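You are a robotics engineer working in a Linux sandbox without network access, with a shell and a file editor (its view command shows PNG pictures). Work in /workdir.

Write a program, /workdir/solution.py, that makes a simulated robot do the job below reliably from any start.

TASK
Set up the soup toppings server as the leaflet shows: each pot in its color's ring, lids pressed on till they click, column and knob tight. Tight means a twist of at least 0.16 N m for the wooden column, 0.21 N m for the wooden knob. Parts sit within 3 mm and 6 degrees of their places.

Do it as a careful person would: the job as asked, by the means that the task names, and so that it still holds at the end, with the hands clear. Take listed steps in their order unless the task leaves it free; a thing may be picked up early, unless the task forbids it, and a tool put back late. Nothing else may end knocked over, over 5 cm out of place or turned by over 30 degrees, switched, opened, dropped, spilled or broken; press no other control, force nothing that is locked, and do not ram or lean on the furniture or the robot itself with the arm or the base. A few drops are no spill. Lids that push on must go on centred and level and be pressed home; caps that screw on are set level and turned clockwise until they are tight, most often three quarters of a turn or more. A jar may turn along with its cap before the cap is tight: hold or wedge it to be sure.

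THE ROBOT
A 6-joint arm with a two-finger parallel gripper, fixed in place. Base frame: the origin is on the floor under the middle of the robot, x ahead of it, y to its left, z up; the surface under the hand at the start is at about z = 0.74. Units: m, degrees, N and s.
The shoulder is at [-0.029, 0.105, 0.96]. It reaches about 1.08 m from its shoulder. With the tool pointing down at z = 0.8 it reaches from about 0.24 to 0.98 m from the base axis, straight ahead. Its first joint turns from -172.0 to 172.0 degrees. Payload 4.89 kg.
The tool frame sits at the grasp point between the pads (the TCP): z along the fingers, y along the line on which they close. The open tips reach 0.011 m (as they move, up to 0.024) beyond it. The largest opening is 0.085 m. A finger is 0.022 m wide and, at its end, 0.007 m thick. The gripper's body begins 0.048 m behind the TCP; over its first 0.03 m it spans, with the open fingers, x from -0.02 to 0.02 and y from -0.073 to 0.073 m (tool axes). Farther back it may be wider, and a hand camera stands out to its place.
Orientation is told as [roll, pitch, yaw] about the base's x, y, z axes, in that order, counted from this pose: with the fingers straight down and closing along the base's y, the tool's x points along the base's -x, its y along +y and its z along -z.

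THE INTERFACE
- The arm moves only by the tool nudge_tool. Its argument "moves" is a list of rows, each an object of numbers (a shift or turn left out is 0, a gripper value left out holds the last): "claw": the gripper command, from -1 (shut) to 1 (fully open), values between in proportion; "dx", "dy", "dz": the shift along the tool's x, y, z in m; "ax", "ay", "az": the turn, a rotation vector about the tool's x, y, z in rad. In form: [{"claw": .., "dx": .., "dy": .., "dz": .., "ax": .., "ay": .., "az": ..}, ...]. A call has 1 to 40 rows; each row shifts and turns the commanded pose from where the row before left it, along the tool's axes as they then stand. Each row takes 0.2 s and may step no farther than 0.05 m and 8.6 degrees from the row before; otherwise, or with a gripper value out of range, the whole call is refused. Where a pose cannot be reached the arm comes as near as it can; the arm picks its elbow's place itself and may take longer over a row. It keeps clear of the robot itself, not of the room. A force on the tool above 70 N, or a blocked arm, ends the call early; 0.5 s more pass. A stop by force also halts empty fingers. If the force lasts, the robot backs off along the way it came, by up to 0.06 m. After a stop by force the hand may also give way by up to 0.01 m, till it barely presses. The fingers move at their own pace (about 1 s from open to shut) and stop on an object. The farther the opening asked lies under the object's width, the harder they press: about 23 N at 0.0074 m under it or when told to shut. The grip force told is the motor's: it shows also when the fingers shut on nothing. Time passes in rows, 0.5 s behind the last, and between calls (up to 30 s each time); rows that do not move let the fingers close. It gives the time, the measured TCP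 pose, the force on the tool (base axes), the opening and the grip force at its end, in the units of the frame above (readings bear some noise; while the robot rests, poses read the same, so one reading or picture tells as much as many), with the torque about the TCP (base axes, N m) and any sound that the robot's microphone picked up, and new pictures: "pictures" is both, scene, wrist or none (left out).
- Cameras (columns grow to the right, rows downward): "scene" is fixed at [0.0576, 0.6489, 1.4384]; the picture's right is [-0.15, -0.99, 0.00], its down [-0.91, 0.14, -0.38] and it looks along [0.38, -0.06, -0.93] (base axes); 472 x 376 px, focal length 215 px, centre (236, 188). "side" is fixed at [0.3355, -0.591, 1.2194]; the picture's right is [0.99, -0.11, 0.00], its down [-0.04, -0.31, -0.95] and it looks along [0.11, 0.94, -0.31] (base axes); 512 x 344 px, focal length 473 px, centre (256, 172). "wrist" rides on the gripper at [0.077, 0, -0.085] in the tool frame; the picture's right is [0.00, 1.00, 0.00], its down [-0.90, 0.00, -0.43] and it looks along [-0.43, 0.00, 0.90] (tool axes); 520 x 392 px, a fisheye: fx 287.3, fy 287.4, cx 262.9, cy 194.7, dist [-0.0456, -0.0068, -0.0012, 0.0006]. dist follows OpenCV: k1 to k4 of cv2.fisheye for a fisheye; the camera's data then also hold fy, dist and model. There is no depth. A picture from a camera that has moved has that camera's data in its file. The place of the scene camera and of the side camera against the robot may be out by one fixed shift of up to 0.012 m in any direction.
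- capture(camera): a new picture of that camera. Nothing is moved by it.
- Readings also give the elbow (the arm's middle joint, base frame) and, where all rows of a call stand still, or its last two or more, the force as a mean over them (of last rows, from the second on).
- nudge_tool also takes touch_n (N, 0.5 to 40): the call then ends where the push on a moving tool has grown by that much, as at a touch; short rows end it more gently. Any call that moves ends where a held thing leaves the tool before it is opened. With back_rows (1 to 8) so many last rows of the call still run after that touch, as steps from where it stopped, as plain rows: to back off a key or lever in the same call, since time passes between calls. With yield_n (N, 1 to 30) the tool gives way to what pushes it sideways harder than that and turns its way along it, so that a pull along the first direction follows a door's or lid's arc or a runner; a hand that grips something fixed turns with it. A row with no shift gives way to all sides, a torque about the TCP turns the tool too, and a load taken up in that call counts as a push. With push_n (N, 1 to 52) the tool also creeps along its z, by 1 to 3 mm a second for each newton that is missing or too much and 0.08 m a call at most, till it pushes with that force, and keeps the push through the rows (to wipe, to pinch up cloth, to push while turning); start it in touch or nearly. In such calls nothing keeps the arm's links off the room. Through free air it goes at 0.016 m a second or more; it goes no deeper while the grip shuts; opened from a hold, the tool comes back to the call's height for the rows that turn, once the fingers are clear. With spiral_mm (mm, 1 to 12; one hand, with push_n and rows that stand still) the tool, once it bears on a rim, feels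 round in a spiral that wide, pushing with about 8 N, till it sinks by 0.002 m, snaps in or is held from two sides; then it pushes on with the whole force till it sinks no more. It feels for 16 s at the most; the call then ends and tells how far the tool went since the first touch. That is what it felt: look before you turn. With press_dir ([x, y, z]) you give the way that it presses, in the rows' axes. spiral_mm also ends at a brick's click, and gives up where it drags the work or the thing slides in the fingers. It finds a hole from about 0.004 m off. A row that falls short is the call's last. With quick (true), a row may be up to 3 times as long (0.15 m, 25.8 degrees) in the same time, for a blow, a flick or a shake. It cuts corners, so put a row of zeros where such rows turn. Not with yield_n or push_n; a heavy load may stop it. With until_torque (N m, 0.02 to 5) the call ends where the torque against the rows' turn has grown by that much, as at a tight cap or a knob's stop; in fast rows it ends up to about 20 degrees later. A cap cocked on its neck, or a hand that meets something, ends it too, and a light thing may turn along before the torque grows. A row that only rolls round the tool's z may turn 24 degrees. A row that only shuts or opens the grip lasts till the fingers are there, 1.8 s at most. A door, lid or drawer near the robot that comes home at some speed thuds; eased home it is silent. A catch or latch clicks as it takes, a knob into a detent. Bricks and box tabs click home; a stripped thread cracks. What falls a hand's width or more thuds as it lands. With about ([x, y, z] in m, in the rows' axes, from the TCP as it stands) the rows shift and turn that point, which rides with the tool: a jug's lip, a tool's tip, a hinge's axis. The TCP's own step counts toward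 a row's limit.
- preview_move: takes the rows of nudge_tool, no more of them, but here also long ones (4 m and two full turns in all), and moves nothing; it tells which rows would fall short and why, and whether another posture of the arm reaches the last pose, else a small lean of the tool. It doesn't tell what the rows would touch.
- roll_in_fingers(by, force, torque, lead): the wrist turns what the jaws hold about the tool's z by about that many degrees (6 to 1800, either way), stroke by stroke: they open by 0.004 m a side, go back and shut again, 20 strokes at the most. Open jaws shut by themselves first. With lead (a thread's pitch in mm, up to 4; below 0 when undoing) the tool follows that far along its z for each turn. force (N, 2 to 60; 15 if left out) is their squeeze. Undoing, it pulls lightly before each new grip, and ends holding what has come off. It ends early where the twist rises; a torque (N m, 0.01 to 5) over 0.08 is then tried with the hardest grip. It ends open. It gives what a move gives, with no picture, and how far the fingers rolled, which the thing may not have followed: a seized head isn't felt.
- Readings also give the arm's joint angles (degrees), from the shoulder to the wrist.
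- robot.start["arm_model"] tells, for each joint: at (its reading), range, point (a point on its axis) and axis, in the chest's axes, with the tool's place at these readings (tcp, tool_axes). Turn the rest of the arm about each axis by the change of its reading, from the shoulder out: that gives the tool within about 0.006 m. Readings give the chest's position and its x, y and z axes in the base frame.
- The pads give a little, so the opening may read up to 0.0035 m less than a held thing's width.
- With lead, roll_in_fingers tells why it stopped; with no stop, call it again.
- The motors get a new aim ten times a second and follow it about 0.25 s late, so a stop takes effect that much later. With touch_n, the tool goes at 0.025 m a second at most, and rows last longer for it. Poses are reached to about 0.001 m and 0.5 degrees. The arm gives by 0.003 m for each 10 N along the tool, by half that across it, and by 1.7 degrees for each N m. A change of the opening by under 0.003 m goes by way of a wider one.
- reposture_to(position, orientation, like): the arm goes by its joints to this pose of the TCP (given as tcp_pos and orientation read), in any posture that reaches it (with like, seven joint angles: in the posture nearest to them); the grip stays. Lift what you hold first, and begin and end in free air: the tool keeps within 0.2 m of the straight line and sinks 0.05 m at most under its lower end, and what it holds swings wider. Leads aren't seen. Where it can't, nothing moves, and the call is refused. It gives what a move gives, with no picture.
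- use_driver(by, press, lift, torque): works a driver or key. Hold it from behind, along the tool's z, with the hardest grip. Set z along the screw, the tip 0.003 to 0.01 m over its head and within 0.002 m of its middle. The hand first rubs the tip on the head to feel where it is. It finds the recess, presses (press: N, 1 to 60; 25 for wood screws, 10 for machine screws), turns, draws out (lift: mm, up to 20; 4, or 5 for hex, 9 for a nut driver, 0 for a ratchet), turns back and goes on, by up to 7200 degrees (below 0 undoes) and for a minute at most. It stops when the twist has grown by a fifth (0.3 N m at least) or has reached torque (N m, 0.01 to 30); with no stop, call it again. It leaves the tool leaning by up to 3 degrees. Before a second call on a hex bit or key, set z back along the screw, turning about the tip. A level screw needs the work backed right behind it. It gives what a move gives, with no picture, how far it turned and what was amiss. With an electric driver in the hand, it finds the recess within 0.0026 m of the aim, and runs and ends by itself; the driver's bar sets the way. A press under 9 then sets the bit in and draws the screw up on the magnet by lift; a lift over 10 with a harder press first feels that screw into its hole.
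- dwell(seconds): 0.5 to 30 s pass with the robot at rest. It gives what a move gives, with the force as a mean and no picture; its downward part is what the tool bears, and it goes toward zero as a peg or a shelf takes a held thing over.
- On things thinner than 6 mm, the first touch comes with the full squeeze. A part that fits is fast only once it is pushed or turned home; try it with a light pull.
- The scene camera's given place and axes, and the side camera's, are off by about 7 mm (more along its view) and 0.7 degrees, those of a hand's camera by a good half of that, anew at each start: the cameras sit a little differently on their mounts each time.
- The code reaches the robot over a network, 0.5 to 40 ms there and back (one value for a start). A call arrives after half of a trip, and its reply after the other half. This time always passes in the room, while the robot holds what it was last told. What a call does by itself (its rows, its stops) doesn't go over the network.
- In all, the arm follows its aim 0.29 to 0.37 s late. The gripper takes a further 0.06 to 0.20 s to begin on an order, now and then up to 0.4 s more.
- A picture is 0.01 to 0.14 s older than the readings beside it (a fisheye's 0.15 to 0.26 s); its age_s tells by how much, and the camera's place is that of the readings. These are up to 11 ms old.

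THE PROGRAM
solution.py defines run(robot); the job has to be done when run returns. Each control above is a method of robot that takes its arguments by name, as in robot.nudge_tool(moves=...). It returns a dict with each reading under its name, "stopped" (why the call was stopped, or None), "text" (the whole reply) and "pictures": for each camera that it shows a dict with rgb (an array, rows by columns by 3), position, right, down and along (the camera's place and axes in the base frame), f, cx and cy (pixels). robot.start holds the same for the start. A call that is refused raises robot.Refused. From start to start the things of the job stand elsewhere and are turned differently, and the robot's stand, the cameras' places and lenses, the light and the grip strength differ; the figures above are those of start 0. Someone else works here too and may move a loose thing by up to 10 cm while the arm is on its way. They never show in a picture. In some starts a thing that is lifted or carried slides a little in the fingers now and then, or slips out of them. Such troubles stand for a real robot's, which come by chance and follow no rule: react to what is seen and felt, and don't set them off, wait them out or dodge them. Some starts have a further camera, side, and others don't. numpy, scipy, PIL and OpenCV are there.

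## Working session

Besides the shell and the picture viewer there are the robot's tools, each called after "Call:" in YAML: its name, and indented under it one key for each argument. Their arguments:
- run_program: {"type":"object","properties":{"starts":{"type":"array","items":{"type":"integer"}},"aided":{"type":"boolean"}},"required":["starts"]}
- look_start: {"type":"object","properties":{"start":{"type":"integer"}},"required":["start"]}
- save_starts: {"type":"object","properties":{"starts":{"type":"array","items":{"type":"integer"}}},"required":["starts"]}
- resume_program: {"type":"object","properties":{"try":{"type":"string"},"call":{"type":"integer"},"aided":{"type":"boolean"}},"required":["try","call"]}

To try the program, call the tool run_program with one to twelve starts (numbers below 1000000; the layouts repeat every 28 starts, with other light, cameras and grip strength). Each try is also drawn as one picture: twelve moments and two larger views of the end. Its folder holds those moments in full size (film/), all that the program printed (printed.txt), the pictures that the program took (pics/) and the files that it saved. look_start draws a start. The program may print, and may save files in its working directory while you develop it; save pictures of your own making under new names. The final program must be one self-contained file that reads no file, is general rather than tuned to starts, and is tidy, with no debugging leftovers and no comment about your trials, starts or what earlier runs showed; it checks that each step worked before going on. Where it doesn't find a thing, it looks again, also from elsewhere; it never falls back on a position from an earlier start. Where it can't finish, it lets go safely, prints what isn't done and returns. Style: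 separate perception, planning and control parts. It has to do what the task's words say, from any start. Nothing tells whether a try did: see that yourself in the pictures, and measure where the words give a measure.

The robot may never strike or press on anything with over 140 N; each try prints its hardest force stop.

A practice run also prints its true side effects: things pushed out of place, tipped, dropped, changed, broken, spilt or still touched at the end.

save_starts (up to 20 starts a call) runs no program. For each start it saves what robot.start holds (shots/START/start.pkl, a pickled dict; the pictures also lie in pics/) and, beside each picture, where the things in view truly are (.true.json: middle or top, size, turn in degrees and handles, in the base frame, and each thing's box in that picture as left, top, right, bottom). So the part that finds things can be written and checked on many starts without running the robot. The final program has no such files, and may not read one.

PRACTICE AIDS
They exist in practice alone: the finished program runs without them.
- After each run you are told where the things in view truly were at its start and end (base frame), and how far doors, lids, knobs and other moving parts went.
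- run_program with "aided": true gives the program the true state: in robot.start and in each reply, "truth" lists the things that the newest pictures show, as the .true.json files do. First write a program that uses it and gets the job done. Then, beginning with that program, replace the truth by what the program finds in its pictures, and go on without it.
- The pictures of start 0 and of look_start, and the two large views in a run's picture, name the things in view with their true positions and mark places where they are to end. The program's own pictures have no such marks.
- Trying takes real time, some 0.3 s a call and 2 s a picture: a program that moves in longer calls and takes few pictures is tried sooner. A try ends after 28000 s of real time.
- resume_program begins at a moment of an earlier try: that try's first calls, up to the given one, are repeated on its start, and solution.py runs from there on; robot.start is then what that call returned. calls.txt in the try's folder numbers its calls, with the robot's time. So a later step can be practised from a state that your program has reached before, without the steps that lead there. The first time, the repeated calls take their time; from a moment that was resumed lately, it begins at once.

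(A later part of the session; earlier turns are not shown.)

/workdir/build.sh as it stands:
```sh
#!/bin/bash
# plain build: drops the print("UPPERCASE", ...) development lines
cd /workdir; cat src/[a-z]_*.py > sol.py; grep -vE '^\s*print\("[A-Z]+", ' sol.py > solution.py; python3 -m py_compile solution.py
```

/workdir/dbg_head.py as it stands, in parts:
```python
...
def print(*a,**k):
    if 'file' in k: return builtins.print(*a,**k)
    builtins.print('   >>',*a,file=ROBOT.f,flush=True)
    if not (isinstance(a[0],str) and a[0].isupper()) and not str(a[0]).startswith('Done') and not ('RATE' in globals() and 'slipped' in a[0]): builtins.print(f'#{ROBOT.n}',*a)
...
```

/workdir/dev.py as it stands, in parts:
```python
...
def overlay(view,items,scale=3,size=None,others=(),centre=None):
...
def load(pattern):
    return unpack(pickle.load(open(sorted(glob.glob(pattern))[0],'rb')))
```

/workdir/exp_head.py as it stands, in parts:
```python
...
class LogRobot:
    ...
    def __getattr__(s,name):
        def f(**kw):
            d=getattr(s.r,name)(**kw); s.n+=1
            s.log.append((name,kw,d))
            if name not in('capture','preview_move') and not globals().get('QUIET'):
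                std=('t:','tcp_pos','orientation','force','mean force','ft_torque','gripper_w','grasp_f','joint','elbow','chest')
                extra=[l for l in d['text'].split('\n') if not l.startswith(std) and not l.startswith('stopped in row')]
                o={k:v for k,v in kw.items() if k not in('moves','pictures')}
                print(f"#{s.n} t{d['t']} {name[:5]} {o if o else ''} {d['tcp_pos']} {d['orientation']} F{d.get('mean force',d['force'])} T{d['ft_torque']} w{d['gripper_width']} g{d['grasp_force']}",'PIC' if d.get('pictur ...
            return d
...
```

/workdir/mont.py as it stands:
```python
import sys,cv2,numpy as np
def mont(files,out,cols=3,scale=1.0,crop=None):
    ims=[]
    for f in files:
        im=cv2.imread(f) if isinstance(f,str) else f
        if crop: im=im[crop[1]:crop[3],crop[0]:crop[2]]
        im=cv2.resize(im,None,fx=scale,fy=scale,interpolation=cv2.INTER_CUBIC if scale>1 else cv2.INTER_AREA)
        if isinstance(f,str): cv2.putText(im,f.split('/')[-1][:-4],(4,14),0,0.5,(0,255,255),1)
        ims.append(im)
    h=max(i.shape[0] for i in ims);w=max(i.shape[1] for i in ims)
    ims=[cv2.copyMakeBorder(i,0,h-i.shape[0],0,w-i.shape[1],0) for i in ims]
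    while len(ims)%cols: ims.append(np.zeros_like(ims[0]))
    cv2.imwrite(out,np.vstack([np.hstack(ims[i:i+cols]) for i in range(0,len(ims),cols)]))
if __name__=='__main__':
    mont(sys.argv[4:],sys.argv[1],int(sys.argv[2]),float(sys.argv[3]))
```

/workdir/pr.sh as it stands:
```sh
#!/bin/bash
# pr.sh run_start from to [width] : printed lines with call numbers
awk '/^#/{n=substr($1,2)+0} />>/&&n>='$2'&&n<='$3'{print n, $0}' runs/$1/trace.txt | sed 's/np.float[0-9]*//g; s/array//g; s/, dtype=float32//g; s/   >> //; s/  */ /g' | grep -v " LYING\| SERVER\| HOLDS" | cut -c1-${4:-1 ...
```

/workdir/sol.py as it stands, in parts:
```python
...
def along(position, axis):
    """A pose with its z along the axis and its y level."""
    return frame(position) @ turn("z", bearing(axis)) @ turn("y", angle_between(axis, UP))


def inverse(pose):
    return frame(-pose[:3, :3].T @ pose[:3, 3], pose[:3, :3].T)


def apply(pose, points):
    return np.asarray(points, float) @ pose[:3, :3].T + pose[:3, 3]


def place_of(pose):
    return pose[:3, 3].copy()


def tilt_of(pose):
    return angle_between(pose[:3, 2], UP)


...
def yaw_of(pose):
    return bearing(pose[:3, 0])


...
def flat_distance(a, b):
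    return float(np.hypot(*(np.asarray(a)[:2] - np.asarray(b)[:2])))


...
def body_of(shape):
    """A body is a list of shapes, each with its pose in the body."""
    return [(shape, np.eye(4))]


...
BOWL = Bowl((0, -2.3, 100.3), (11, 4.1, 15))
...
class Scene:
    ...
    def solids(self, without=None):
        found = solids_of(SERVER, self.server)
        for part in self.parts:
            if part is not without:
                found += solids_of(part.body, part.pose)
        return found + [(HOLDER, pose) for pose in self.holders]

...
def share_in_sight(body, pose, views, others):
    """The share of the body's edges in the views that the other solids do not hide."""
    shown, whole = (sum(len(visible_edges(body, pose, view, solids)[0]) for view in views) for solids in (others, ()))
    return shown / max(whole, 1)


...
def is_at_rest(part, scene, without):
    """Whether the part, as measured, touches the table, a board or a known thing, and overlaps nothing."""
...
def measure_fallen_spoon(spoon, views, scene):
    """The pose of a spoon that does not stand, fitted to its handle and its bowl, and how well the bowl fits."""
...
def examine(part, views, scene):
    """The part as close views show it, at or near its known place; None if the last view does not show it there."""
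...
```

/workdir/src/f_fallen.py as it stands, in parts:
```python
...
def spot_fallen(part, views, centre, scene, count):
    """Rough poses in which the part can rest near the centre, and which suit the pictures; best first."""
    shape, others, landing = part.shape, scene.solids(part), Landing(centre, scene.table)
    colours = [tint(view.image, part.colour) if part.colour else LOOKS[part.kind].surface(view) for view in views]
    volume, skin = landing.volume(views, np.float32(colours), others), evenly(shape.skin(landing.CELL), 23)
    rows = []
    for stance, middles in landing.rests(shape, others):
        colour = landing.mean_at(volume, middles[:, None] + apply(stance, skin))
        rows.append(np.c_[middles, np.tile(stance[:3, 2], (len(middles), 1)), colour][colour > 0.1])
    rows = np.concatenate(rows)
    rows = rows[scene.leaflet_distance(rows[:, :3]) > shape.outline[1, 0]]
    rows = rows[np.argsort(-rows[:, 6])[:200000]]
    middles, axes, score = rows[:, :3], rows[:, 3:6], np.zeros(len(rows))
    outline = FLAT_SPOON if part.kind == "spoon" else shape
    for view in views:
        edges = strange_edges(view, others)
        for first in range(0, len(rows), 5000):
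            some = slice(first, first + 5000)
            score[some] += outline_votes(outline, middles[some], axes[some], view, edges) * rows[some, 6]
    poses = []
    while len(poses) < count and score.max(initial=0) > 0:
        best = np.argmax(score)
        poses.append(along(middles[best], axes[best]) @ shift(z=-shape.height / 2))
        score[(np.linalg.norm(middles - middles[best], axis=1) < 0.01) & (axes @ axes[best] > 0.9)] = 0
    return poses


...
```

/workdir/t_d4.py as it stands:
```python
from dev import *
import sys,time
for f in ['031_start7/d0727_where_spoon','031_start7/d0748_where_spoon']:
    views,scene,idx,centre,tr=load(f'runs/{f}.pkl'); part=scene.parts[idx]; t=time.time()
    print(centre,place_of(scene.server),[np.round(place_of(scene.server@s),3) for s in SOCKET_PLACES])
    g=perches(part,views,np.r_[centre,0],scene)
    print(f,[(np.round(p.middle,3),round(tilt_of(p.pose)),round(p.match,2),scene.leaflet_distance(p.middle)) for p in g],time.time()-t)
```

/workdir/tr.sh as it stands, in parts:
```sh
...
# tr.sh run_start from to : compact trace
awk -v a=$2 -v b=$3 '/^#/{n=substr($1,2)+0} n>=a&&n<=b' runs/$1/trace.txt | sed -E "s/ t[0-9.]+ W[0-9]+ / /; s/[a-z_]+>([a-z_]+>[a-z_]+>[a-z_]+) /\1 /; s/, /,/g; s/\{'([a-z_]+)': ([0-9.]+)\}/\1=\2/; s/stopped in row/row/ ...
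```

```bash
cd /workdir; sed -i 's/scene.leaflet_distance(rows\[:, :3\]) > shape.outline\[1, 0\]\]/scene.leaflet_distance(rows[:, :3]) > 0.018]/' src/f_fallen.py; ./build.sh; cat >> t_d4.py <<'E'
    ims=[overlay(v,[(p.body,p.pose) for p in g[:1]],3,400,centre=g[0].middle) for v in views]
cv2.imwrite('v/v1.png',np.vstack([np.hstack(ims[:3]),np.hstack(ims[3:6])]))
E
python3 - < t_d4.py
```

```text
[0.4497 0.61  ] [0.4125 0.5052 0.7617] [array([0.48 , 0.577, 0.762]), array([0.317, 0.528, 0.762]), array([0.441, 0.411, 0.762])]
PERCH [0.471 0.592 0.768] 78 [0.47  0.589 0.764] 81 0.37 True
PERCH [0.474 0.595 0.781] 60 [0.47  0.589 0.764] 81 0.37 True
PERCH [0.543 0.706 0.801] 6 [0.55  0.705 0.812] 4 0.24 False
PERCH [0.522 0.727 0.801] 6 [0.522 0.731 0.789] 165 0.17 True
PERCH [0.609 0.634 0.801] 0 [0.607 0.625 0.801] 9 0.11 True
PERCH [0.513 0.733 0.801] 6 [0.525 0.737 0.787] 13 0.15 False
PERCH [0.444 0.784 0.801] 6 [0.45  0.775 0.805] 19 0.17 True
PERCH [0.507 0.724 0.801] 6 [0.505 0.718 0.801] 11 0.12 True
PERCH [0.573 0.652 0.801] 6 [0.568 0.653 0.805] 19 0.22 True
PERCH [0.597 0.649 0.801] 6 [0.585 0.653 0.803] 14 0.2 False
PERCH [0.486 0.763 0.801] 6 [0.481 0.772 0.803] 8 0.18 False
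PERCH [0.48  0.613 0.772] 120 [0.48  0.616 0.765] 98 0.3 True
PERCH [0.513 0.715 0.801] 6 [0.507 0.711 0.803] 12 0.11 True
PERCH [0.474 0.604 0.765] 78 [0.47  0.589 0.764] 81 0.37 True
PERCH [0.477 0.604 0.777] 126 [0.473 0.597 0.765] 72 0.33 True
PERCH [0.468 0.586 0.777] 60 [0.47  0.589 0.763] 81 0.37 True
031_start7/d0727_where_spoon [(array([0.47 , 0.589, 0.763]), 81, np.float64(0.37), np.float64(0.11888932933365956))] 13.32481861114502
[0.4125 0.5052] [0.4125 0.5052 0.7617] [array([0.48 , 0.577, 0.762]), array([0.317, 0.528, 0.762]), array([0.441, 0.411, 0.762])]
PERCH [0.473 0.598 0.771] 66 [0.47  0.589 0.765] 82 0.41 True
PERCH [0.476 0.598 0.781] 54 [0.471 0.591 0.766] 79 0.41 True
PERCH [0.476 0.607 0.764] 78 [0.481 0.616 0.763] 91 0.37 True
PERCH [0.479 0.589 0.792] 60 [0.473 0.591 0.77 ] 72 0.37 True
PERCH [0.479 0.607 0.777] 126 [0.473 0.596 0.766] 78 0.36 True
PERCH [0.479 0.607 0.778] 60 [0.481 0.614 0.761] 108 0.33 True
PERCH [0.461 0.511 0.893] 90 [0.467 0.513 0.884] 108 0.1 True
PERCH [0.377 0.553 0.814] 30 [0.375 0.553 0.806] 21 0.1 False
PERCH [0.344 0.433 0.771] 96 [0.349 0.432 0.796] 75 0.17 True
PERCH [0.464 0.508 0.893] 90 [0.474 0.506 0.885] 102 0.14 True
PERCH [0.482 0.598 0.783] 132 [0.476 0.586 0.78 ] 149 0.26 True
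PERCH [0.452 0.529 0.893] 90 [0.455 0.53  0.883] 73 0.17 True
PERCH [0.347 0.442 0.795] 126 [0.357 0.445 0.791] 46 0.17 False
PERCH [0.536 0.325 0.763] 84 [0.544 0.323 0.749] 90 0.14 True
PERCH [0.359 0.439 0.818] 18 [0.369 0.438 0.822] 161 0.16 True
PERCH [0.359 0.514 0.893] 90 [0.352 0.518 0.889] 93 0.15 True
031_start7/d0748_where_spoon [(array([0.47 , 0.589, 0.765]), 82, np.float64(0.41), np.float64(0.11932262386011531)), (array([0.481, 0.616, 0.763]), 91, np.float64(0.37), np.float64(0.09543131825322712))] 14.26391863822937
```

View /workdir/v/v1.png

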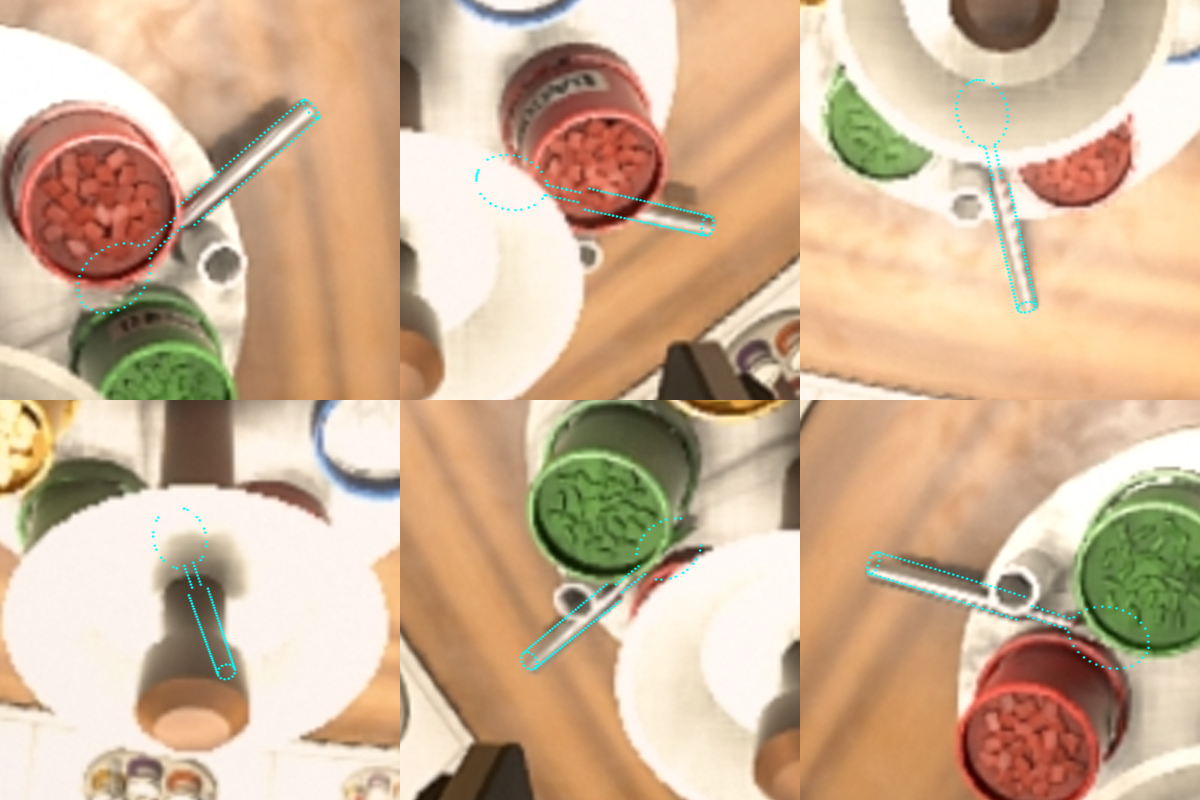

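```bash
cd /workdir; ./pr.sh 031_start26 850 900 190 | grep -v "PERCH "; grep -n "SERVER" runs/031_start9/trace.txt | cut -c1-80 | tail -14; grep  "drag" runs/031_start9/trace.txt | grep "push_n" | grep slide | sed -E "s/\{.*\}//" | cut -c1-200; ./pr.sh 031_start9 570 1050 130 | grep -v "PERCH\|None\|INBOWL\|EXAMINE.* m0" | head -80
```

```text
853 Dropped spoon 10/25 r=0.15
853 The spoon slipped out of the fingers; looking for it.
867 WHERE spoon []
867 PERCHES spoon []
879 WHERE spoon []
879 PERCHES spoon []
899 WHERE spoon []
899 Gave up: the spoon is not to be seen
900 Done: spoons.
63:   >> SERVER [-0.4 -0.5  0. ] 0.01 0.57
91:   >> SERVER [-0.4 -0.1  0. ] 0.11 0.59
225:   >> SERVER [-0.2  0.2  0. ] 0.11 0.7
254:   >> SERVER [ 0.2 -0.   0. ] -0.09 0.61
390:   >> SERVER [ 0.6 -0.1  0. ] -0.27 0.43
596:   >> SERVER [ 2.5 -3.1 -0. ] -2.94 0.1
605:   >> SERVER [-0. -0.  0.] -0.04 0.37
639:   >> SERVER [ 0.2  0.2 -0. ] -0.27 0.52
733:   >> SERVER [ 0.1  0.2 -0. ] -0.07 0.49
867:   >> SERVER [-0.3 -0.1  0. ] 0.24 0.5
1440:   >> SERVER [-0.  -0.1  0. ] -0.14 0.51
1532:   >> SERVER [0.6 0.3 0. ] -0.2 0.48
1704:   >> SERVER [-0.1 -0.5  0. ] -0.07 0.45
#1248 t2777.3 W1602 install>pick_up>drag>slide r21  [0.2497, 0.5685, 0.7726] [20.3, 0.0, 0.2] F[1.4, 0.2, 3.6] T[0.05, 0.01, -0.03] w0.0001   
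572 SEATED dish [ 0.8 -1.6 1.1] 0.52
572 GRIP knob seat cost 0.6 pitch 0 open 0.042 turn 120
576 GRIP knob seat cost 0.2 pitch 0 open 0.042 turn 120
582 Dropped knob 13/17 r=0.08
582 The knob slipped out of the fingers; looking for it.
585 SEATED knob [-2.6 -1.1 1. ] 0.05
587 SEATED knob [-2.7 -0.5 2.2] 0.04
589 SEATED knob [ 6.2 -0.5 3.8] 0.03
601 WHERE knob ['[0.485 0.483 0.753] t83 m0.42']
609 Moved knob False
621 WHERE knob ['[0.485 0.483 0.753] t81 m0.49']
628 GRIP knob stand cost 8.3 pitch 40 open 0.042 turn -20
635 GRIP knob stand cost 8.3 pitch 40 open 0.042 turn -20
644 HOLD knob [0. 0. 0.] 0.0
648 Moved knob True
648 GRIP knob seat cost 0.3 pitch 0 open 0.042 turn 80
652 GRIP knob seat cost 0.3 pitch 0 open 0.042 turn 80
660 HOLD knob [0.1 0. 0. ] 0.0
740 TIGHT knob 0.358 -0.035 [0.26 0.3 0.26 0.3 0.32 0.29 0.32 0.32 0.36 0.4 ]
740 The knob took a twist of 0.36 N m.
743 SEATED knob [ 1.2 0.1 -2.8] 0.64
743 Done: stack.
743 GRIP spoon seat cost 2.6 pitch 0 open 0.032 turn 50
747 GRIP spoon seat cost 2.7 pitch 0 open 0.032 turn -50
754 Dropped spoon 6/10 r=0.13
754 The spoon slipped out of the fingers; looking for it.
760 BOWL 34 0.18 [ 1.5 -1.8 0. ]
764 BOWL 20 0.13 [-1.2 -2.4 0. ]
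768 BOWL -168 0.3 [ 1.8 -0.6 0. ]
780 WHERE spoon []
800 WHERE spoon ['[0.5 0.732 0.746] t99 m0.44']
807 Moved spoon False
819 WHERE spoon ['[0.501 0.73 0.745] t93 m0.44']
826 GRIP spoon seat cost 26.4 pitch 56 open 0.017 turn 100
832 GRIP spoon seat cost 26.2 pitch 56 open 0.017 turn 100
836 GRIP spoon seat cost 45.7 pitch 56 open 0.017 turn 100
844 GRIP spoon seat cost 46.4 pitch 56 open 0.017 turn 100
847 GRIP spoon stand cost 57.2 pitch 56 open 0.017 turn 150
855 The spoon is not where it was; looking for it.
867 WHERE spoon ['[0.501 0.73 0.745] t93 m0.42']
874 GRIP spoon stand cost 57.9 pitch 56 open 0.017 turn 150
882 The spoon is not where it was; looking for it.
894 WHERE spoon ['[0.501 0.73 0.745] t93 m0.44']
901 GRIP spoon stand cost 57.4 pitch 56 open 0.017 turn 150
908 The spoon is not where it was; looking for it.
920 WHERE spoon ['[0.501 0.73 0.745] t93 m0.43']
927 GRIP spoon stand cost 57.9 pitch 56 open 0.017 turn 150
934 GRIP spoon stand cost 57.8 pitch 56 open 0.017 turn 150
937 GRIP spoon stand cost 77.4 pitch 56 open 0.017 turn 150
944 GRIP spoon stand cost 77.6 pitch 56 open 0.017 turn 150
947 GRIP spoon lay cost 0.3 pitch 90 open 0.017 turn 60
954 GRIP spoon lay cost 0.4 pitch 90 open 0.017 turn 60
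987 WHERE spoon ['[0.255 0.529 0.746] t89 m0.48']
993 Moved spoon True
993 GRIP spoon seat cost 17.5 pitch 40 open 0.017 turn -40
999 The spoon is not where it was; looking for it.
1011 WHERE spoon ['[0.255 0.529 0.746] t89 m0.47']
1017 GRIP spoon seat cost 17.5 pitch 40 open 0.017 turn -50
1023 The spoon is not where it was; looking for it.
1035 WHERE spoon ['[0.255 0.529 0.745] t89 m0.48']
1041 GRIP spoon seat cost 17.5 pitch 40 open 0.017 turn -50
1047 The spoon is not where it was; looking for it.
```

```bash
cd /workdir; sed -n 390,600p runs/031_start9/trace.txt | grep -v "view\|PERCH\|None\|look_from\|LYING" | sed -E "s/ t[0-9.]+ W[0-9]+ / /; s/[a-z_]+>([a-z_]+>[a-z_]+>[a-z_]+) /\1 /; s/, /,/g; s/\{'([a-z_]+)': ([0-9.]+)\}/\1=\2/; s/stopped in row/row/; s/ +/ /g; s/>move//; s/ T\[[^]]*\]//" | cut -c1-170 | head -120
```

```text
 >> SERVER [ 0.6 -0.1 0. ] -0.27 0.43
#287 aim_at>settle r4 touch_n=5 [0.4871,0.6239,0.8164] [0.1,-39.7,-45.6] F[-0.2,0.2,-0.4] w0.0492 
#288 aim_at>settle>slide r1 touch_n=5 [0.4865,0.6232,0.8161] [0.1,-39.7,-45.6] F[0.2,0.1,-1.2] w0.0492 
#289 aim_at>settle>slide r1 touch_n=5 [0.4865,0.6232,0.8169] [0.1,-39.7,-45.6] F[0.0,-0.3,-1.0] w0.0492 
#290 aim_at>settle>slide r1 touch_n=5 [0.4865,0.6232,0.8168] [0.1,-39.7,-45.6] F[-0.1,0.2,-0.9] w0.0492 
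#291 aim_at>settle>slide r1 touch_n=5 [0.4859,0.6237,0.8168] [0.1,-39.7,-45.6] F[-0.3,-0.2,-0.1] w0.0492 
#292 bring_in>insert>force r0 seconds=0.8 [0.4859,0.6237,0.8168] [0.1,-39.7,-45.6] F[0.01,-0.17,-0.69] w0.0492 
#293 insert>sink>slide r9 touch_n=3.0 [0.486,0.6232,0.8138] [0.1,-39.8,-45.6] F[1.0,-0.8,0.8] w0.0492 row 4: touch 
#294 bring_in>insert>slide r3 [0.4852,0.6239,0.8179] [0.1,-39.7,-45.6] F[0.3,-0.2,-1.2] w0.0492 
#295 aim_at>settle r2 touch_n=5 [0.4883,0.6232,0.8169] [0.1,-39.7,-45.1] F[0.5,0.0,-1.7] w0.0492 
#296 aim_at>settle>slide r1 touch_n=5 [0.4868,0.6237,0.8168] [0.1,-39.7,-45.1] F[-0.1,-0.4,0.0] w0.0492 
#297 bring_in>insert>force r0 seconds=0.8 [0.4868,0.6237,0.8167] [0.1,-39.7,-45.1] F[-0.16,0.03,-0.38] w0.0492 
#298 insert>sink>slide r9 touch_n=3.0 [0.4875,0.6225,0.8124] [0.0,-39.7,-45.0] F[-0.4,0.6,-1.6] w0.0492 row 5: touch 
#299 bring_in>insert>slide r3 [0.4872,0.6234,0.8161] [0.1,-39.7,-45.1] F[0.0,-0.2,-0.7] w0.0492 
#300 aim_at>settle r2 touch_n=5 [0.4851,0.6232,0.8168] [-0.6,-39.6,-45.1] F[0.1,-0.4,0.1] w0.0492 
#301 aim_at>settle>slide r1 touch_n=5 [0.486,0.6238,0.8166] [-0.6,-39.6,-45.2] F[-0.1,-1.1,-0.4] w0.0492 
#302 aim_at>settle>slide r1 touch_n=5 [0.4861,0.6237,0.8178] [-0.6,-39.6,-45.2] F[0.6,-0.4,0.6] w0.0492 
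#303 aim_at>settle>slide r1 touch_n=5 [0.4855,0.6247,0.8175] [-0.6,-39.6,-45.2] F[-0.2,-1.1,0.6] w0.0492 
#304 aim_at>settle>slide r1 touch_n=5 [0.4852,0.623,0.816] [-0.6,-39.6,-45.1] F[0.2,-0.5,-0.4] w0.0492 
#305 aim_at>settle>slide r1 touch_n=5 [0.4852,0.6243,0.8166] [-0.6,-39.6,-45.2] F[0.8,-0.2,-0.5] w0.0492 
#306 aim_at>settle>slide r1 touch_n=5 [0.4852,0.6243,0.8165] [-0.6,-39.6,-45.2] F[0.3,0.2,-1.4] w0.0492 
#307 bring_in>insert>force r0 seconds=0.8 [0.4852,0.6243,0.8165] [-0.6,-39.6,-45.1] F[0.04,0.06,-0.71] w0.0492 
#308 insert>sink>slide r9 touch_n=3.0 [0.4868,0.6238,0.8139] [-0.6,-39.7,-45.1] F[1.4,-1.3,0.4] w0.0492 row 4: touch 
#309 bring_in>insert>slide r3 [0.4857,0.6232,0.8172] [-0.6,-39.6,-45.1] F[1.0,-0.6,-1.0] w0.0492 
#310 aim_at>settle r2 touch_n=5 [0.4873,0.6239,0.818] [0.1,-39.7,-45.1] F[0.9,-0.6,0.0] w0.0492 
#311 aim_at>settle>slide r1 touch_n=5 [0.4867,0.6248,0.8171] [0.1,-39.7,-45.0] F[0.3,0.3,-0.9] w0.0492 
#312 aim_at>settle>slide r1 touch_n=5 [0.4874,0.6242,0.8169] [0.1,-39.7,-45.1] F[-0.3,0.2,-0.4] w0.0492 
#313 aim_at>settle>slide r1 touch_n=5 [0.4859,0.6245,0.8164] [0.1,-39.7,-45.0] F[0.8,-0.2,-0.5] w0.0492 
#314 aim_at>settle>slide r1 touch_n=5 [0.4876,0.624,0.8173] [0.1,-39.7,-45.1] F[-0.1,0.7,-0.5] w0.0492 
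#315 aim_at>settle>slide r1 touch_n=5 [0.4861,0.6244,0.8163] [0.1,-39.7,-45.0] F[0.4,0.0,-0.3] w0.0492 
#316 aim_at>settle>slide r1 touch_n=5 [0.4861,0.6245,0.8168] [0.1,-39.7,-45.1] F[-1.0,-0.1,-0.7] w0.0492 
#317 bring_in>insert>force r0 seconds=0.8 [0.4861,0.6245,0.8168] [0.1,-39.7,-45.1] F[-0.24,0.01,-0.73] w0.0492 
#318 insert>sink>slide r9 touch_n=3.0 [0.4856,0.6251,0.8157] [0.1,-39.7,-45.1] F[-0.1,0.1,0.3] w0.0492 row 3: touch 
#319 bring_in>insert>slide r3 [0.4861,0.6256,0.8198] [0.1,-39.7,-45.0] F[-0.2,-0.2,-0.8] w0.0492 
#320 aim_at>settle r2 touch_n=5 [0.4862,0.6228,0.8189] [-0.4,-39.6,-45.1] F[0.0,-0.2,-0.6] w0.0492 
#321 bring_in>insert>force r0 seconds=0.8 [0.4861,0.6228,0.8189] [-0.4,-39.6,-45.1] F[0.09,-0.17,-0.73] w0.0492 
#322 insert>sink>slide r10 touch_n=3.0 [0.486,0.6221,0.8136] [-0.4,-39.7,-45.1] F[2.0,-0.1,0.7] w0.0492 row 5: touch 
#323 bring_in>insert>slide r3 [0.486,0.6221,0.8185] [-0.4,-39.6,-45.1] F[0.3,-0.2,0.5] w0.0492 
#324 aim_at>settle r2 touch_n=5 [0.4857,0.6245,0.8172] [-0.4,-39.6,-45.1] F[0.1,0.1,-1.1] w0.0492 
#325 bring_in>insert>force r0 seconds=0.8 [0.4857,0.6245,0.8172] [-0.4,-39.6,-45.1] F[0.0,0.4,-0.57] w0.0492 
#326 insert>sink>slide r9 touch_n=3.0 [0.4861,0.6239,0.8146] [-0.4,-39.6,-45.1] F[1.1,-0.4,1.3] w0.0492 row 4: touch 
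#327 bring_in>insert>slide r3 [0.4855,0.6247,0.8189] [-0.4,-39.6,-45.1] F[0.1,-0.1,-0.3] w0.0492 
#328 aim_at>settle r2 touch_n=5 [0.4867,0.6229,0.8177] [0.2,-39.7,-45.0] F[0.0,0.1,-1.3] w0.0492 
#329 bring_in>insert>force r0 seconds=0.8 [0.4867,0.6229,0.8176] [0.2,-39.7,-45.0] F[-0.1,-0.1,-0.62] w0.0492 
#330 insert>sink>slide r9 touch_n=3.0 [0.4869,0.6225,0.8061] [0.2,-39.7,-45.0] F[0.9,-0.4,-1.7] w0.0492 row 8: touch 
#331 bring_in>insert>force r0 seconds=0.8 [0.4868,0.6226,0.8061] [0.1,-39.9,-45.0] F[1.12,-2.3,0.19] w0.0492 
#332 bring_in>insert>slide r1 [0.4873,0.6225,0.807] [0.2,-39.7,-45.0] F[-0.2,-0.7,-0.1] w0.0492 
#333 insert>sink>slide r4 touch_n=3.0 [0.4877,0.6219,0.8038] [0.2,-39.7,-45.0] F[0.3,0.5,1.1] w0.0492 row 4: touch 
#334 set_in>let_go>set_opening r1 [0.4877,0.6219,0.8038] [0.2,-39.7,-45.0] F[0.28,0.01,0.09] w0.0576 
#335 let_go>withdraw r5 [0.4546,0.6528,0.8557] [0.2,-39.7,-45.0] F[0.1,0.4,0.5] w0.0576 
 >> SEATED green pot [ 1.4 -1.8 -0.9] 0.74
 >> GRIP orange pot seat cost 5.6 pitch 24 open 0.064 turn 50
 >> EXAMINE orange pot [0.3593 0.9586 0.7401] [-0.6 0.1 0. ] t0 m0.82
 >> GRIP orange pot seat cost 5.5 pitch 24 open 0.064 turn 80
#342 grasp>travel r2 [0.3548,0.9289,0.8544] [-0.1,24.4,-96.6] F[-1.1,0.4,-0.4] w0.0641 
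#343 take>grasp r14 touch_n=3 [0.359,0.9553,0.7942] [0.2,23.9,-95.9] F[0.8,0.7,-0.1] w0.0641 
#344 grasp>settle r2 touch_n=4 [0.3581,0.957,0.7912] [-0.2,23.6,-96.1] F[-0.4,0.1,0.3] w0.0641 
#345 take>grasp>set_opening r1 [0.3582,0.957,0.7915] [-0.2,23.7,-96.1] F[0.07,0.03,0.18] w0.0497 
#346 pick_up>take r4 [0.3576,0.9575,0.826] [-0.2,23.7,-96.1] F[-0.3,0.3,-0.7] w0.0497 
#347 install>set_in>_bring_in r14 [0.3541,0.5702,0.9053] [0.0,24.4,-95.3] F[-0.7,0.5,-0.2] w0.0629 thud
 >> Dropped orange pot 11/16 r=0.08
 >> The orange pot slipped out of the fingers; looking for it.
#348 install>find_dropped>set_opening r1 [0.3539,0.5702,0.9055] [0.0,24.2,-95.3] F[0.04,0.26,-0.19] w0.0569 
#349 find_dropped>withdraw r5 [0.3544,0.5432,0.972] [0.0,24.2,-95.3] F[-0.5,-0.4,0.4] w0.0569 
 >> SEATED orange pot [ 0. 0.3 -1.9] 0.55
 >> GRIP orange pot seat cost 0.0 pitch 0 open 0.064 turn 0
 >> EXAMINE orange pot [0.3569 0.5743 0.7621] [ -5.3 -9.5 -14.2] t18 m0.41
 >> GRIP orange pot seat cost 9.4 pitch 16 open 0.064 turn -160
#355 grasp>travel r20 [0.358,0.5812,0.8659] [-0.1,2.1,63.3] F[0.2,-0.5,-0.3] w0.064 
#356 take>grasp r15 touch_n=3 [0.3587,0.5801,0.7999] [-0.1,2.1,63.3] F[1.0,-0.7,-0.3] w0.0635 
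#357 grasp>settle r2 touch_n=4 [0.3592,0.5793,0.7947] [-0.1,2.2,63.3] F[0.3,-0.8,0.9] w0.0635 
#358 take>grasp>set_opening r1 [0.3589,0.5794,0.7946] [0.1,2.1,63.0] F[-0.57,0.31,0.98] w0.0 
#359 take>grasp>set_opening r1 [0.3594,0.5796,0.7943] [0.0,2.2,62.9] F[-0.06,-0.21,0.13] w0.0644 
#360 take>grasp r6 [0.3611,0.5815,0.8651] [0.0,2.0,63.4] F[-0.5,-0.7,0.5] w0.0644 
 >> GRIP orange pot seat cost 28.9 pitch 16 open 0.064 turn -160
 >> EXAMINE orange pot [0.3516 0.5648 0.7478] [11.7 16.2 -0.9] t16 m0.43
 >> GRIP orange pot seat cost 14.6 pitch 16 open 0.064 turn -60
#365 grasp>travel r10 [0.3223,0.5566,0.8565] [12.5,-27.2,-1.6] F[0.7,0.3,0.5] w0.0644 
#366 take>grasp r15 touch_n=3 [0.3518,0.5684,0.7992] [12.0,-27.5,-1.4] F[1.0,0.4,-0.2] w0.0644 
#367 grasp>settle r2 touch_n=4 [0.3538,0.5713,0.7953] [12.4,-27.2,-1.6] F[0.0,0.4,0.2] w0.0644 
#368 take>grasp>set_opening r1 [0.3522,0.568,0.794] [11.8,-26.9,-2.0] F[-2.7,-8.45,0.58] w0.0046 
#369 take>grasp>set_opening r1 [0.3521,0.568,0.794] [11.9,-26.8,-2.0] F[0.21,-0.04,-0.12] w0.0638 
#370 take>grasp r6 [0.3258,0.5595,0.8593] [12.4,-27.4,-1.3] F[-0.4,-0.4,-0.1] w0.0638 
 >> GRIP orange pot stand cost 29.6 pitch 8 open 0.064 turn -40
 >> EXAMINE orange pot [0.3633 0.581 0.747 ] [-13. 7. -6.9] t0 m0.43
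 >> WHERE orange pot ['[0.435 0.798 0.765] t89 m0.43']
 >> EXAMINE orange pot [0.4535 0.7829 0.7651] [-0.4 -0.7 0.5] t91 m0.36
 >> GRIP orange pot lay by its ends cost 0.6 pitch 90 open 0.061 turn 140
 >> EXAMINE orange pot [0.4531 0.7823 0.7656] [-0.9 0.6 -0.5] t88 m0.38
 >> GRIP orange pot lay by its ends cost 0.8 pitch 90 open 0.061 turn 140
#400 grasp>travel r8 [0.4404,0.8029,0.865] [1.9,0.1,49.9] F[0.1,-0.3,0.6] w0.0612 
#401 take>grasp r15 touch_n=3 [0.4401,0.8017,0.799] [1.9,0.1,49.5] F[0.2,-0.3,0.7] w0.0612 
#402 grasp>settle r2 touch_n=4 [0.4403,0.8034,0.7935] [1.4,0.3,50.0] F[0.2,0.1,0.1] w0.0612 
#403 grasp>settle>slide r1 touch_n=4 [0.4394,0.803,0.7943] [1.4,0.2,50.0] F[0.5,0.4,-0.8] w0.0612 
#404 take>grasp>set_opening r1 [0.4394,0.803,0.7944] [1.4,0.3,50.0] F[-0.08,-0.02,0.07] w0.0481 
#405 move_to_clearing>take r4 [0.4399,0.8026,0.8284] [1.4,0.3,50.0] F[-0.7,1.1,-0.6] w0.0481 
 >> HOLDS 0.44 0.48 [-0.1 0.4 0.1] [-1.1 0.5 1.3] 0.3
 >> HOLD orange pot [-0. 0. 0.] 0.0
#409 aim_at>settle r5 touch_n=5 [0.257,0.5355,0.798] [0.0,0.3,50.0] F[-0.6,-0.5,-0.7] w0.0481 
#410 aim_at>settle>slide r1 touch_n=5 [0.2582,0.5353,0.7987] [0.0,0.3,50.0] F[0.4,0.6,-0.3] w0.0481 
#411 set_down>sink>slide r5 touch_n=3.0 [0.2589,0.5348,0.7947] [0.0,0.3,50.0] F[0.1,-0.3,0.0] w0.0481 row 5: touch 
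#412 set_down>let_go>set_opening r1 [0.2589,0.5348,0.7947] [0.0,0.3,50.0] F[0.11,-0.44,0.05] w0.0574 
#413 let_go>withdraw r5 [0.2598,0.5352,0.8645] [0.0,0.3,50.0] F[0.6,0.0,0.9] w0.0574 
 >> WHERE orange pot ['[0.255 0.529 0.765] t90 m0.52']
 >> EXAMINE orange pot [0.2733 0.5143 0.7651] [-0.1 -0.1 0.4] t91 m0.37
 >> Moved orange pot True
 >> GRIP orange pot seat cost 13.3 pitch 40 open 0.064 turn 160
 >> EXAMINE orange pot [0.2732 0.5142 0.7655] [-0.1 -0.1 -0.1] t90 m0.37
 >> GRIP orange pot seat cost 13.3 pitch 40 open 0.064 turn 160
#438 grasp>travel r12 [0.1978,0.5772,0.8238] [-0.3,50.6,140.5] F[-0.1,-0.1,-0.6] w0.0642 
#439 take>grasp r15 touch_n=3 [0.2381,0.5409,0.7819] [0.4,50.4,140.4] F[-0.2,-0.1,0.4] w0.0642 
#440 grasp>settle r2 touch_n=4 [0.2416,0.5414,0.7784] [0.4,50.4,140.9] F[0.1,-0.9,0.2] w0.0642 
#441 grasp>settle>slide r1 touch_n=4 [0.2416,0.5414,0.7795] [0.4,50.4,140.9] F[-0.4,0.1,-0.4] w0.0642 
#442 grasp>settle>slide r1 touch_n=4 [0.2395,0.541,0.779] [0.4,50.4,141.0] F[0.2,-0.4,0.2] w0.0642 
#443 grasp>settle>slide r1 touch_n=4 [0.2404,0.5414,0.7791] [0.4,50.4,140.9] F[0.6,-0.5,-0.1] w0.0642 
#444 take>grasp>set_opening r1 [0.2403,0.5414,0.7792] [-0.2,50.5,140.5] F[0.07,-0.05,0.15] w0.0491 
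#445 pick_up>take r4 [0.2418,0.541,0.8124] [-0.2,50.5,140.5] F[-0.2,0.4,-0.3] w0.0491 
 >> HOLDS 0.5 0.55 [-0.3 -0.3 0. ] [-2.6 0.1 2.1] 0.9
 >> HOLD orange pot [-0.2 0. 0. ] 0.0
 >> SERVER [ 2.5 -3.1 -0. ] -2.94 0.1
```

```bash
cd /workdir; ./pr.sh 031_start9 987 1030 130 | grep "EXAM\|BOWL"; cat > t_d7.py <<'E'
from dev import *
import sol,sys
from multiprocessing import Pool
sol.print=lambda *a,**k:None
def one(f):
    part,views,scene=load(f)
    near=min((p for p in scene.parts if p.kind==part.kind),key=lambda p:np.linalg.norm(p.middle-part.middle))
    scene.parts=[p for p in scene.parts if p is not near]+[part]
    if not(part.strayed or part.lowest>scene.table+0.015): return None
    sh=[round(share_in_sight(part.body,part.pose,[v],scene.solids(part)),1) for v in views]
    views=[v for v,s in zip(views,sh) if s>0.4]
    if not views: return f'{f[5:-12]} {part.name} BLIND {sh}'
    if part.lying and part.lowest<scene.table+0.012 and min(sh)>0.4 and flat_distance(part.middle,place_of(scene.server))>0.19: return None
    s=examine(part,views,scene)
    if s is None: return None
    r=is_at_rest(s,scene,part)
    if not r or min(sh)<=0.4 or part.lowest>scene.table+0.015: return f'{f[5:-12]} {part.name} {sh} rest={r} m{s.match:.2f} t{tilt_of(s.pose):.0f} z{s.lowest:.3f} {np.round((s.middle-part.middle)*1000)}'
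cv2.setNumThreads(1)
with Pool(2) as P:
    for o in P.imap(one,sorted(glob.glob('runs/03[014]*/d*_examine.pkl')+glob.glob('runs/02[5678]*/d*_examine.pkl'))):
        if o: print(o,flush=True)
E
timeout 550 python3 t_d7.py
```

```text
993 EXAMINE spoon [0.2055 0.5582 0.7445] [-0.2 -1.5 0. ] t89 m0.41
993 INBOWL 0.44
999 EXAMINE spoon [0.2034 0.5542 0.7445] [ 2. 2.1 -0. ] t88 m0.46
999 INBOWL 0.36
1017 EXAMINE spoon [0.2055 0.5583 0.7445] [-0.4 -1.8 -0. ] t89 m0.42
1017 INBOWL 0.4
1023 EXAMINE spoon [0.2033 0.5542 0.7445] [ 2.1 1.9 -0. ] t88 m0.46
1023 INBOWL 0.33
028_start6/d0070 red pot [1.0, 1.0, 1.0] rest=True m0.48 t60 z0.761 [-0.  0.  1.]
028_start6/d0076 red pot [1.0, 1.0, 1.0] rest=True m0.51 t60 z0.761 [0. 0. 0.]
030_start13/d0871 spoon [0.9, 0.9, 0.8] rest=True m0.28 t81 z0.758 [ 1. -1.  5.]
030_start13/d0892 spoon [0.9, 0.8, 0.9] rest=True m0.31 t91 z0.760 [ 0. -1. -3.]
030_start24/d0111 red pot [1.0, 1.0, 1.0] rest=True m0.64 t0 z0.796 [0. 0. 0.]
030_start24/d0117 red pot [1.0, 1.0, 1.0] rest=True m0.64 t0 z0.796 [ 0. -0.  0.]
030_start5/d0084 yellow pot [1.0, 1.0, 1.0] rest=True m0.34 t101 z0.740 [  1.  -1. -22.]
030_start5/d0179 yellow pot [0.9, 1.0, 1.0] rest=True m0.63 t24 z0.761 [0. 0. 1.]
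030_start5/d0185 yellow pot [0.9, 1.0, 1.0] rest=True m0.67 t24 z0.761 [ 0. -0.  0.]
030_start5/d0310 blue pot [1.0, 1.0, 1.0] rest=True m0.68 t34 z0.760 [ 0.  0. -0.]
030_start5/d0316 blue pot [1.0, 1.0, 1.0] rest=True m0.68 t34 z0.760 [0. 0. 0.]
030_start9/d0288 orange pot [0.9, 0.9] rest=False m0.51 t19 z0.740 [  1.  -4. -15.]
030_start9/d1163 spoon [1.0, 1.0, 1.0] rest=False m0.28 t98 z0.740 [ 2. -0. -2.]
030_start9/d1171 spoon [1.0, 1.0, 1.0] rest=False m0.28 t93 z0.740 [ 19. -14.  -7.]
030_start9/d1179 spoon [1.0, 1.0, 1.0] rest=False m0.29 t99 z0.740 [-18.  16.  -4.]
030_start9/d1263 spoon [1.0, 1.0, 1.0] rest=False m0.29 t99 z0.740 [-19.  16.  -4.]
030_start9/d1271 spoon [1.0, 1.0, 1.0] rest=False m0.27 t99 z0.740 [13. -7.  2.]
031_start14/d0625 spoon [0.9, 1.0, 0.0] rest=True m0.50 t69 z0.740 [-0. -0.  1.]
031_start9/d0354 orange pot [0.9, 0.9] rest=False m0.41 t18 z0.740 [ -2.  -3. -15.]
031_start9/d0787 spoon [1.0, 1.0, 1.0] rest=False m0.30 t99 z0.740 [-19.  19.  -1.]
```

```bash
cd /workdir; cat > t_d5.py <<'E'
from dev import *
import sol,builtins
sol.print=lambda *a,**k:None
ims=[]
for n in (993,999):
    part,views,scene=load(f'runs/031_start9/d{n:04d}_examine.pkl')
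    scene.parts=[p for p in scene.parts if flat_distance(p.middle,part.middle)>0.005]+[part]
    s=examine(part,views,scene); part.pose=s.pose
    pose,m=measure_fallen_spoon(part,views,scene)
    print(n,apply(pose,[[0,0,0],[0,0,.0575],[0,0,.1]]),tilt_of(pose),yaw_of(inverse(along(place_of(pose),pose[:3,2]))@pose),m)
    ims.append(np.hstack([overlay(v,[(body_of(part.shape)+body_of(BOWL),pose)],2,380) for v in views[:3]]))
cv2.imwrite('v/v1.png',np.vstack(ims[:2]))
E
python3 - < t_d5.py
```

```text
993 [[0.2034 0.5542 0.7445]
 [0.2543 0.5274 0.7445]
 [0.2918 0.5076 0.7445]] 90.00000000021798 109.99999999999999 0.43718573894337126
999 [[0.2033 0.5542 0.7445]
 [0.2541 0.5273 0.7445]
 [0.2917 0.5074 0.7445]] 89.99999999995933 109.99999999999999 0.36243110239807835
```

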